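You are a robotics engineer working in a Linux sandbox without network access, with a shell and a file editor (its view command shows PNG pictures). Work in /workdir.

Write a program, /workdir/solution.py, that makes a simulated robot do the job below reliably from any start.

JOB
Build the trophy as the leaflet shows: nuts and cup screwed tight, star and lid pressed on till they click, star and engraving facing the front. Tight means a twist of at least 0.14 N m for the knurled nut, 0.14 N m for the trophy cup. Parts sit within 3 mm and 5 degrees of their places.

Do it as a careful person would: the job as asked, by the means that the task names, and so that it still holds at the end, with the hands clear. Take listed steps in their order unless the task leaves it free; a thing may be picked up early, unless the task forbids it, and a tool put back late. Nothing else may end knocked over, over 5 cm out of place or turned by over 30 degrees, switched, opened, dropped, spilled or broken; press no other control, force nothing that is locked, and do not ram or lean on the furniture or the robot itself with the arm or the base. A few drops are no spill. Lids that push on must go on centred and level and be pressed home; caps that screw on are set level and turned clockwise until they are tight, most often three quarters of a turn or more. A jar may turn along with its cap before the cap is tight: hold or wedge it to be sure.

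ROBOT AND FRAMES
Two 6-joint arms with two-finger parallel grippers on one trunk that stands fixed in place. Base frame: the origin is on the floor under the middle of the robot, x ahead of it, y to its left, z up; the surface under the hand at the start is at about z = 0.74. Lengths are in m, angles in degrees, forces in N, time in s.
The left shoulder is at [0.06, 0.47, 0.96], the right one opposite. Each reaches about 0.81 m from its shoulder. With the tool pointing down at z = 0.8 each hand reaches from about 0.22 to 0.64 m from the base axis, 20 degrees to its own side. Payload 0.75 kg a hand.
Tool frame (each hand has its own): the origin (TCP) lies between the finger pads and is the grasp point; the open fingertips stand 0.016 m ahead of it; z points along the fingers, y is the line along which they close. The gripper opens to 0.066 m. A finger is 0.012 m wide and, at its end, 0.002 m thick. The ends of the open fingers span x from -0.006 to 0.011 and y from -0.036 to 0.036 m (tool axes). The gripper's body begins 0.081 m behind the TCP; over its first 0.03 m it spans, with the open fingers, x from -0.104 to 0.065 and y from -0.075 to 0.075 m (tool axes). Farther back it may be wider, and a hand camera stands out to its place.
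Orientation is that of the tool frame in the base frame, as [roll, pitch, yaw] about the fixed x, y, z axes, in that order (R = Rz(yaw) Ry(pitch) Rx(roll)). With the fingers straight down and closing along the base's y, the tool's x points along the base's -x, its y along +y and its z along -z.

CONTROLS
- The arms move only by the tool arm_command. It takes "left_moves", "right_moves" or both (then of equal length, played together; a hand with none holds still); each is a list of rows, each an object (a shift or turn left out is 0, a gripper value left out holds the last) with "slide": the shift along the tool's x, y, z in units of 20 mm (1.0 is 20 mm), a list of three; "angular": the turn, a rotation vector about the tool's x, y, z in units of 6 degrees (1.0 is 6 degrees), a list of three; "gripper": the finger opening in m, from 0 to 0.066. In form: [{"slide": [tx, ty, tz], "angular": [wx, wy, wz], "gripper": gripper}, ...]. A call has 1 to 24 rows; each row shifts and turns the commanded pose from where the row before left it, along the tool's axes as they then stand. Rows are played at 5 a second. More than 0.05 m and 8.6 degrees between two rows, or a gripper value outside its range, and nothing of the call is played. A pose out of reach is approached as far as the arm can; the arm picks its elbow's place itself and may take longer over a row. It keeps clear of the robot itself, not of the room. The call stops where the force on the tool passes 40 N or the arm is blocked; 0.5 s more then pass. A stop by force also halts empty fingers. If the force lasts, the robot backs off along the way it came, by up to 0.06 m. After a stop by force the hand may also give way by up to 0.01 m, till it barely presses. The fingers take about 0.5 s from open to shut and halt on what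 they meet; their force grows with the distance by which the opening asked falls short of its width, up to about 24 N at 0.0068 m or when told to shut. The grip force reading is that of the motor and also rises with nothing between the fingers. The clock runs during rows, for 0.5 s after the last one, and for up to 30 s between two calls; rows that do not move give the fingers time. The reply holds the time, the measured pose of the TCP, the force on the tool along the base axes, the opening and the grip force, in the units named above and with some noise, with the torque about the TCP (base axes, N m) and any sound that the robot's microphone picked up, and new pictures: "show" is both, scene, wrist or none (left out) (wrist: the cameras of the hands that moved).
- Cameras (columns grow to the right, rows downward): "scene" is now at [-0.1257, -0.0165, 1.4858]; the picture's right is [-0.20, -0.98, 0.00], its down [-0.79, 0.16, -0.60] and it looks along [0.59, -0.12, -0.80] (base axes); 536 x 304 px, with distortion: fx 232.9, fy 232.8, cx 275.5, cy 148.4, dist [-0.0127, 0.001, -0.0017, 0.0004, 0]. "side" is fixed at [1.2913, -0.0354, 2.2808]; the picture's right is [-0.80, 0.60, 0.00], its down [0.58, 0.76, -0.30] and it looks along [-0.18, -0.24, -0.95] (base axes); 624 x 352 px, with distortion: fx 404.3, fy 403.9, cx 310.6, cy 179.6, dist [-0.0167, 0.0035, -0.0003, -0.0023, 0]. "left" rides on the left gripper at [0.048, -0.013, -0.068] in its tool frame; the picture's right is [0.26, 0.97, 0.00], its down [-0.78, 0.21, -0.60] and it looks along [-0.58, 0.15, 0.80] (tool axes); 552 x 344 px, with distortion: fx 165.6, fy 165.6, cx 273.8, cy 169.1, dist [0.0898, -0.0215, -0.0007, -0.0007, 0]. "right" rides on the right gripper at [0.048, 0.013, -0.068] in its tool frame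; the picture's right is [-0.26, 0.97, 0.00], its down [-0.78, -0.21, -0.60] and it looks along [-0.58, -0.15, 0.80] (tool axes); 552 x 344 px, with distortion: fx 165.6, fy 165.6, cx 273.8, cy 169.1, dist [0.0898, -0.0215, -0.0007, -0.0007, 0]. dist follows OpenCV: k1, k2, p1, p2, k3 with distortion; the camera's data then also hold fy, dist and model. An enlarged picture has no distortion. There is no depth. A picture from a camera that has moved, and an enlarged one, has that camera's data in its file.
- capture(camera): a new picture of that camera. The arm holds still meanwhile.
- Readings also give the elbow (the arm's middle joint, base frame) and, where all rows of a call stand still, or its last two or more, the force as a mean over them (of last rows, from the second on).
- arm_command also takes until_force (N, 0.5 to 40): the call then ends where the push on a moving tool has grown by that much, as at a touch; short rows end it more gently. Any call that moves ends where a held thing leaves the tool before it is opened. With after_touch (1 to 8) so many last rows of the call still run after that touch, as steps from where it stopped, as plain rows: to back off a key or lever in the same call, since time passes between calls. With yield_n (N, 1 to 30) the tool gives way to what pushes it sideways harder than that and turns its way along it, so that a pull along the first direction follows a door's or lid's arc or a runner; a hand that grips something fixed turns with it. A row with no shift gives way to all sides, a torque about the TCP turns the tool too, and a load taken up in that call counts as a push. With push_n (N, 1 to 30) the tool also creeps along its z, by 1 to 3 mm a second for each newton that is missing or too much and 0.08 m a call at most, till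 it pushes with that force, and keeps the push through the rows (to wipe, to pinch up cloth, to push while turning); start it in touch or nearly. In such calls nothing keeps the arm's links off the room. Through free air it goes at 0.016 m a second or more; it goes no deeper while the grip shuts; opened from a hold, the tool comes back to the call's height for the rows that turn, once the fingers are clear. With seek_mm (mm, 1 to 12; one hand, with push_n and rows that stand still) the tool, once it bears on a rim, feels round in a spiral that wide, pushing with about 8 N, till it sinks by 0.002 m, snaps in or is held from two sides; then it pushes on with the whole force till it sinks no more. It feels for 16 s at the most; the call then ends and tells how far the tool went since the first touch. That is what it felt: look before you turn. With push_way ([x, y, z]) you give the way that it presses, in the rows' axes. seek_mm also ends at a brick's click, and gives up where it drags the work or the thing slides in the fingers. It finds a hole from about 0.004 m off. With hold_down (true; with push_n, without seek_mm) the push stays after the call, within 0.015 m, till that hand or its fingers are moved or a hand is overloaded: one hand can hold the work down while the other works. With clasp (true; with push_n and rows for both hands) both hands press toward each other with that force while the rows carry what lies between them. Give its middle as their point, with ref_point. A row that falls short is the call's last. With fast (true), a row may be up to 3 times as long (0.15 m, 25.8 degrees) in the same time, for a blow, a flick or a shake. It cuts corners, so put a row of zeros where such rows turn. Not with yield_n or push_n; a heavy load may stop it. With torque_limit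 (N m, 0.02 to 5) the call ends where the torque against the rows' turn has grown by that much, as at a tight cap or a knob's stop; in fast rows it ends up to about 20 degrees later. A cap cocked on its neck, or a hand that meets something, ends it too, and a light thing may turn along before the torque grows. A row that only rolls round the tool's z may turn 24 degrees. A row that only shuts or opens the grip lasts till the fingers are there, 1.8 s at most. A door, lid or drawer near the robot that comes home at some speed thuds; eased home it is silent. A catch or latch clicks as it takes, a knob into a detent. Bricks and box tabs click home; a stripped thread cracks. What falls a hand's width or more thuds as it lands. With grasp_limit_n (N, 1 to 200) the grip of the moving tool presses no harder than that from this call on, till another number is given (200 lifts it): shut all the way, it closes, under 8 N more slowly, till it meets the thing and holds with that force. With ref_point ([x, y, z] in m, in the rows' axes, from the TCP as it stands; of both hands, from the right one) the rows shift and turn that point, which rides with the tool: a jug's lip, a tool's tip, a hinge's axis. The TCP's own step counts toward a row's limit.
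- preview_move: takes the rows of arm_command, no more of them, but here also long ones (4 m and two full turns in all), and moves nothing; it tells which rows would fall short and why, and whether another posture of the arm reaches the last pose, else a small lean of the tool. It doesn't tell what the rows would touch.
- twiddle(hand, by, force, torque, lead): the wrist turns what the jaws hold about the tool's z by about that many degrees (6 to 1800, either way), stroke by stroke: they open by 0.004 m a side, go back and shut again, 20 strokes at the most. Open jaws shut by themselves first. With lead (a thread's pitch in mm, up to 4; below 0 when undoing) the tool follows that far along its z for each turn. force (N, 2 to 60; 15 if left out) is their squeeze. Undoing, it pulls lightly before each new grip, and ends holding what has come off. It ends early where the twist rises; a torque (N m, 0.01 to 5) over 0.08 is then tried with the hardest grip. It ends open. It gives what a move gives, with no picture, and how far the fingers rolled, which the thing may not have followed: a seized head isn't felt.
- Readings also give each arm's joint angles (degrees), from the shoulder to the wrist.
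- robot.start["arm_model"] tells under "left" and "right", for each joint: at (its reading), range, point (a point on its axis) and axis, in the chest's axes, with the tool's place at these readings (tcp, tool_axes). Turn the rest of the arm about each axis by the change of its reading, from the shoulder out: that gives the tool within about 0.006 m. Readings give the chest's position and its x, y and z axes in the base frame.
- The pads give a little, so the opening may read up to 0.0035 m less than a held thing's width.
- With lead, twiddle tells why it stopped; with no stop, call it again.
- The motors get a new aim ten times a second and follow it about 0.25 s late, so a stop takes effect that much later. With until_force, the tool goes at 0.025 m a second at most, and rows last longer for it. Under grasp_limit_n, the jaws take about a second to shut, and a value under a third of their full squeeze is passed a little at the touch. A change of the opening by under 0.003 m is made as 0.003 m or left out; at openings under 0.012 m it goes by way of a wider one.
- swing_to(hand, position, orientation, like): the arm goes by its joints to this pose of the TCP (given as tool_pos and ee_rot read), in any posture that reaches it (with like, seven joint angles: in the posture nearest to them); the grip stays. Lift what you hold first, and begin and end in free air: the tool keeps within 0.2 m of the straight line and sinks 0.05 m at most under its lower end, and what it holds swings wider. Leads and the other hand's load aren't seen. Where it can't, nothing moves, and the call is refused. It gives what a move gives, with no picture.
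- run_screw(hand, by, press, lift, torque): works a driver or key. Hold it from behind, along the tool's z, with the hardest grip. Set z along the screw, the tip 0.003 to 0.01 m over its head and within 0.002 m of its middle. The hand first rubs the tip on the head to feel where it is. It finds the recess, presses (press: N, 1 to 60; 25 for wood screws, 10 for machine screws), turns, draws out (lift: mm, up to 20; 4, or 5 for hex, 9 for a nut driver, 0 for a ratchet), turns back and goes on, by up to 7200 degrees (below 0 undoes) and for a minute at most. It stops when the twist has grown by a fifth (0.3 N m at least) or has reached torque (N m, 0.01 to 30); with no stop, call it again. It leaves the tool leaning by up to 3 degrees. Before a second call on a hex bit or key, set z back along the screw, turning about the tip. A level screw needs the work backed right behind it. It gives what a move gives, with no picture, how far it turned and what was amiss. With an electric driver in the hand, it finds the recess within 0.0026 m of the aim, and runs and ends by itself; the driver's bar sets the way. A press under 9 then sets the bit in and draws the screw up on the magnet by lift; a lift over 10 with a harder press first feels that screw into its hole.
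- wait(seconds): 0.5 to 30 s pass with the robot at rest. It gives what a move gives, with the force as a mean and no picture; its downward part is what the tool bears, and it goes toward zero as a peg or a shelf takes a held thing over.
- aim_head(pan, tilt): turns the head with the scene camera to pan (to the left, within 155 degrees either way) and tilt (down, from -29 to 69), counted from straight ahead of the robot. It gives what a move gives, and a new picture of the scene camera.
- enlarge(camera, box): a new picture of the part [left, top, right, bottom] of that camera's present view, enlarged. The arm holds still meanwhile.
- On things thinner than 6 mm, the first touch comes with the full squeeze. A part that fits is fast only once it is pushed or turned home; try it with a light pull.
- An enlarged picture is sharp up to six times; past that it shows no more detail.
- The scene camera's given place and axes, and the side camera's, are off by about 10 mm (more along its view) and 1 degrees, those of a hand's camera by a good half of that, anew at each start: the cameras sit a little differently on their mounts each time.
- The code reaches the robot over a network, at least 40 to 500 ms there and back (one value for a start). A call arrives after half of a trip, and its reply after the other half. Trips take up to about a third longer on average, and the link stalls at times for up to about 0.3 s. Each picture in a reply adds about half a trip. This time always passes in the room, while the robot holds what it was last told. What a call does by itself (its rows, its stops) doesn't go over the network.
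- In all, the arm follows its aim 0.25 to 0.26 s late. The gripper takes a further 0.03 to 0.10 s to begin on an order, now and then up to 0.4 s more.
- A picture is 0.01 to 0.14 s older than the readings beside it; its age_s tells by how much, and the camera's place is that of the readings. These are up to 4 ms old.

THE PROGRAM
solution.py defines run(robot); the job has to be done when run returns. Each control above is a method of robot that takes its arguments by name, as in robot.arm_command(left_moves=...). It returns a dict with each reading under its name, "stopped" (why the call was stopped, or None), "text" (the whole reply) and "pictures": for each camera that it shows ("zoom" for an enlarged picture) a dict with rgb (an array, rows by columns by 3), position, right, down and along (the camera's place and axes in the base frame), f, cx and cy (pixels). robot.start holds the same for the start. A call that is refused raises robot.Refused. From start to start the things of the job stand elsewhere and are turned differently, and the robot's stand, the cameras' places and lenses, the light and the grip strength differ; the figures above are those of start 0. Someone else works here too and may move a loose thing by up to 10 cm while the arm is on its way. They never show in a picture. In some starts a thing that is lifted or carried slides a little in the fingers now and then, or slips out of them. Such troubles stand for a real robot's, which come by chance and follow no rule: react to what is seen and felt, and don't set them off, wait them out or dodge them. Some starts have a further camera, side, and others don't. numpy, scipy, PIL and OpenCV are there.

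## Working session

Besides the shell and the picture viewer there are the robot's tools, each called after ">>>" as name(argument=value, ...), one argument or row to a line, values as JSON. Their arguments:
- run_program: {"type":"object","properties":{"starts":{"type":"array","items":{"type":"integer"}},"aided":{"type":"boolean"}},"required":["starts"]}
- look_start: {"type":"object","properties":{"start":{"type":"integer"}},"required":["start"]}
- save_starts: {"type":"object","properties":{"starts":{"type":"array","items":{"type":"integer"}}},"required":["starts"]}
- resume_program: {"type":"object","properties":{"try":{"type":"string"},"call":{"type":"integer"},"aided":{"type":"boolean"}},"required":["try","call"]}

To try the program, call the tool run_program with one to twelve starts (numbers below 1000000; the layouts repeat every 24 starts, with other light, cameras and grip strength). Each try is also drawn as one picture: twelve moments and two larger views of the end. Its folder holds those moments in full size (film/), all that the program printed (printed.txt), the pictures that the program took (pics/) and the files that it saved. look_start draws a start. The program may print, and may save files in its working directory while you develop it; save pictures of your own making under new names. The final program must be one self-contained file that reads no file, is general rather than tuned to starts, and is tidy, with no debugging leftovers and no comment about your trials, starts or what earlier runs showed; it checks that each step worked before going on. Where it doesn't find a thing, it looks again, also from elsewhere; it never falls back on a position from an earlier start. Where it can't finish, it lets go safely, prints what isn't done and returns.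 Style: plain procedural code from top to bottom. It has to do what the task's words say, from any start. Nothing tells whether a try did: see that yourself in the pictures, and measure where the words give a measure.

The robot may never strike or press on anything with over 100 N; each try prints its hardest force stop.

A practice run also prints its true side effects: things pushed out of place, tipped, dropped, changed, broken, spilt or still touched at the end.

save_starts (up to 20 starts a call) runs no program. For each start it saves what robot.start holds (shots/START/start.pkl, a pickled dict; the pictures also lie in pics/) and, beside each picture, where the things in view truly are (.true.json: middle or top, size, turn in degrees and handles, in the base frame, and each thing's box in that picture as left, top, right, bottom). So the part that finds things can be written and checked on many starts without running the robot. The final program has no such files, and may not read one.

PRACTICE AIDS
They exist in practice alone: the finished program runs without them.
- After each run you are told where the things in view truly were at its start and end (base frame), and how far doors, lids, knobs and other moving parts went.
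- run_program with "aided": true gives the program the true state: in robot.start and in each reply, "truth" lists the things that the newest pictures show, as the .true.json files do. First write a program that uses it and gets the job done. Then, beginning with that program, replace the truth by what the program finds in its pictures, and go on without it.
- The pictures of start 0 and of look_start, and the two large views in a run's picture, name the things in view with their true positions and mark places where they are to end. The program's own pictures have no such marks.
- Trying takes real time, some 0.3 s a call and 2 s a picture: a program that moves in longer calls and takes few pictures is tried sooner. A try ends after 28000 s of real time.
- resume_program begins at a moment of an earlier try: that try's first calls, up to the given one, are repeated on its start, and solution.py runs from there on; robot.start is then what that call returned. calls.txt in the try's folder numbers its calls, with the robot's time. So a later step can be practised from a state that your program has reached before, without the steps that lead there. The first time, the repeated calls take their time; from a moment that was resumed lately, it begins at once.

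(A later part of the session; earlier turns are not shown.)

View /workdir/runs/046_start41/film.png

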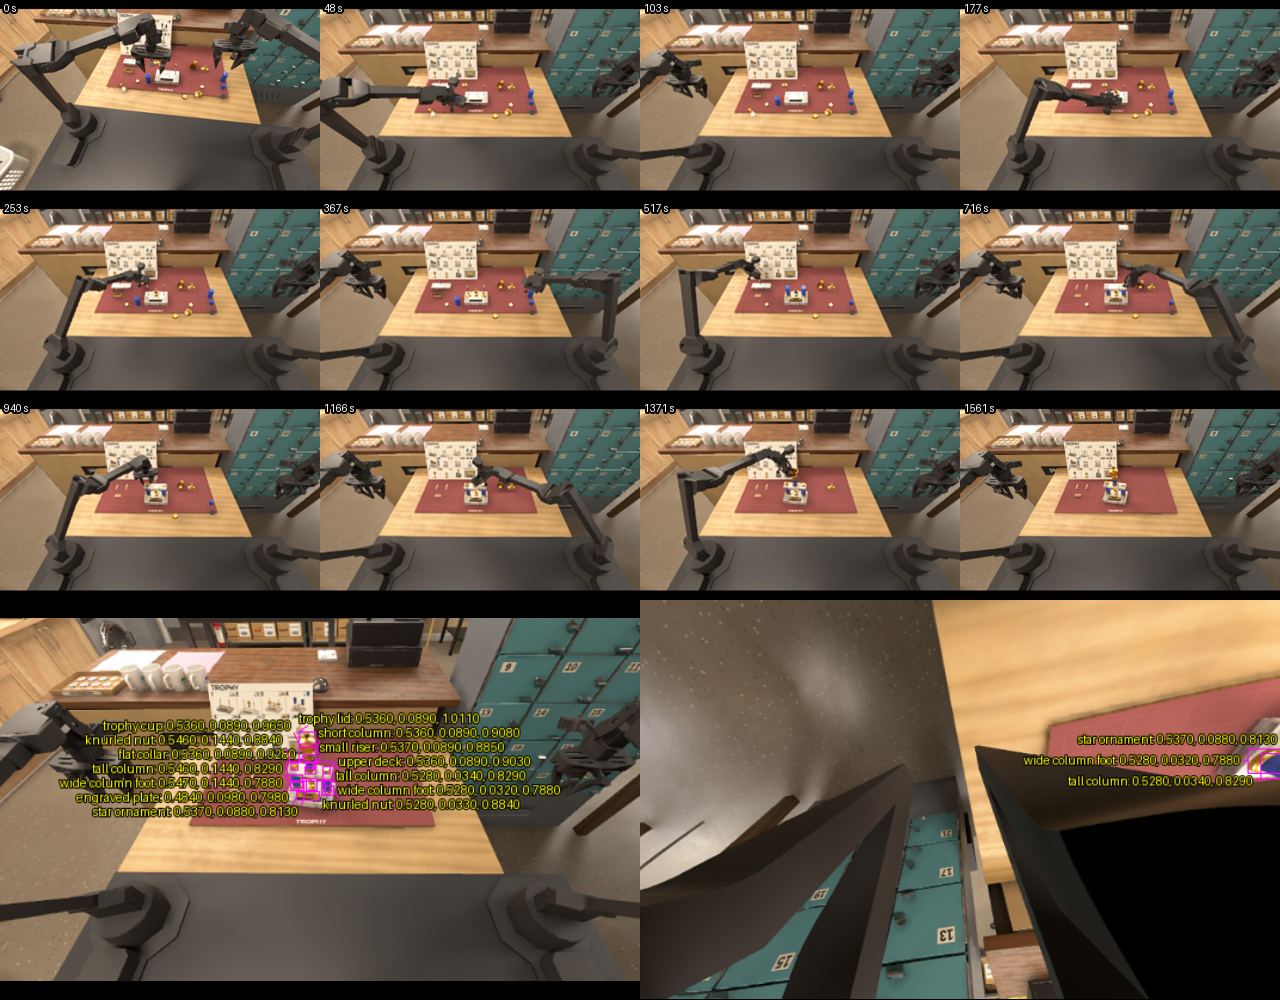

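View /workdir/runs/046_start42/film.png

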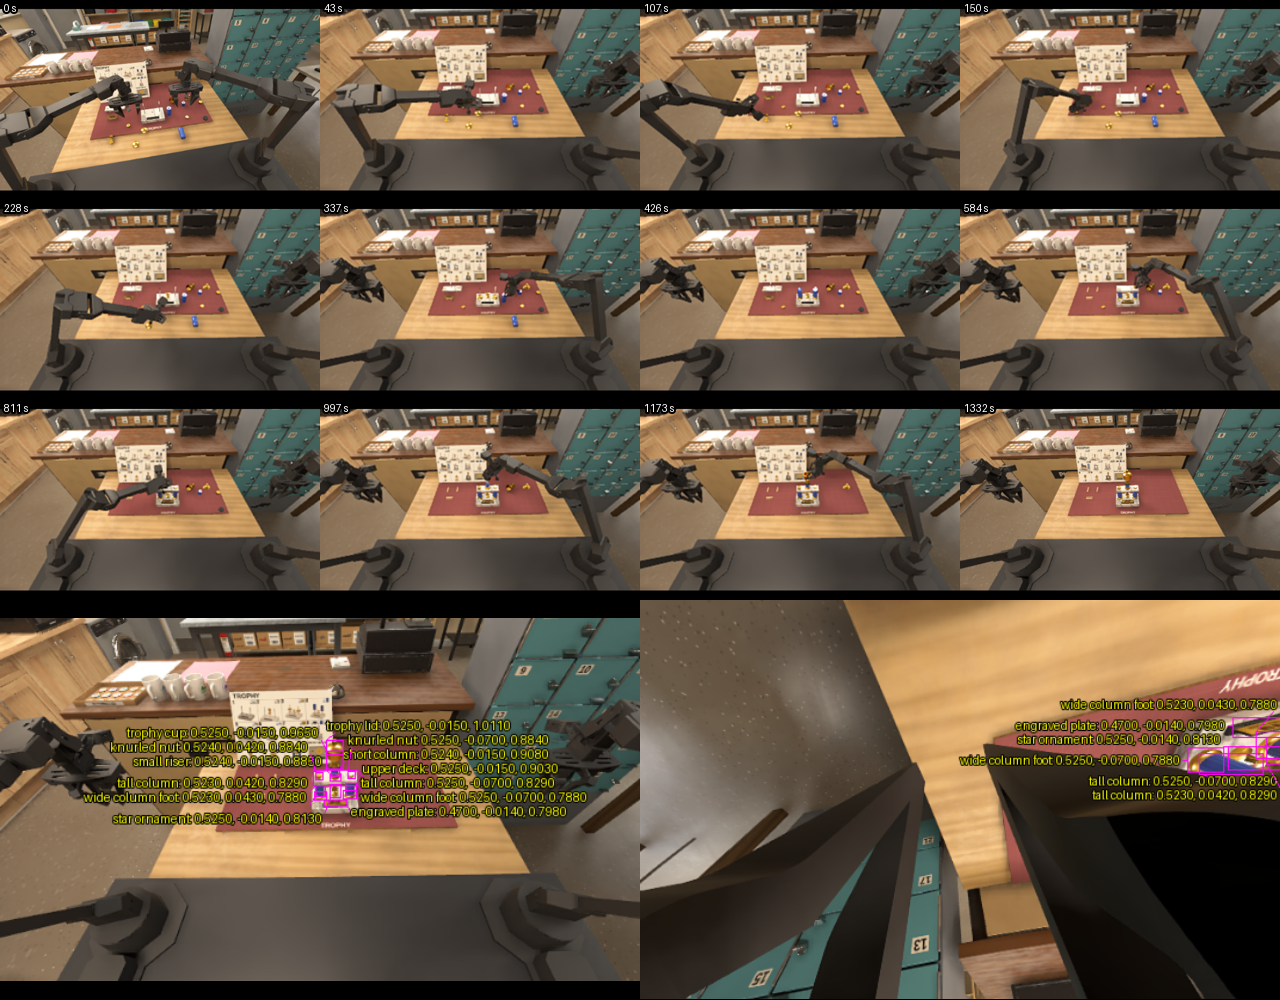

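```bash
cd /workdir && head -5 runs/046_start41/calls.txt && for r in 044_start20 044_start21 045_start22 045_start23 046_start41 046_start42; do echo == $r; cmp runs/$r/solution.py solution.py && echo same file; grep -ciE "thud|slip|left the tool|leaves" runs/$r/calls.txt; done
```

```text
1 0.9 s swing_to
2 2.0 s swing_to
3 7.0 s arm_command
4 11.6 s arm_command
5 13.0 s aim_head
== 044_start20
same file
0
== 044_start21
same file
0
== 045_start22
same file
0
== 045_start23
same file
0
== 046_start41
same file
0
== 046_start42
same file
0
```

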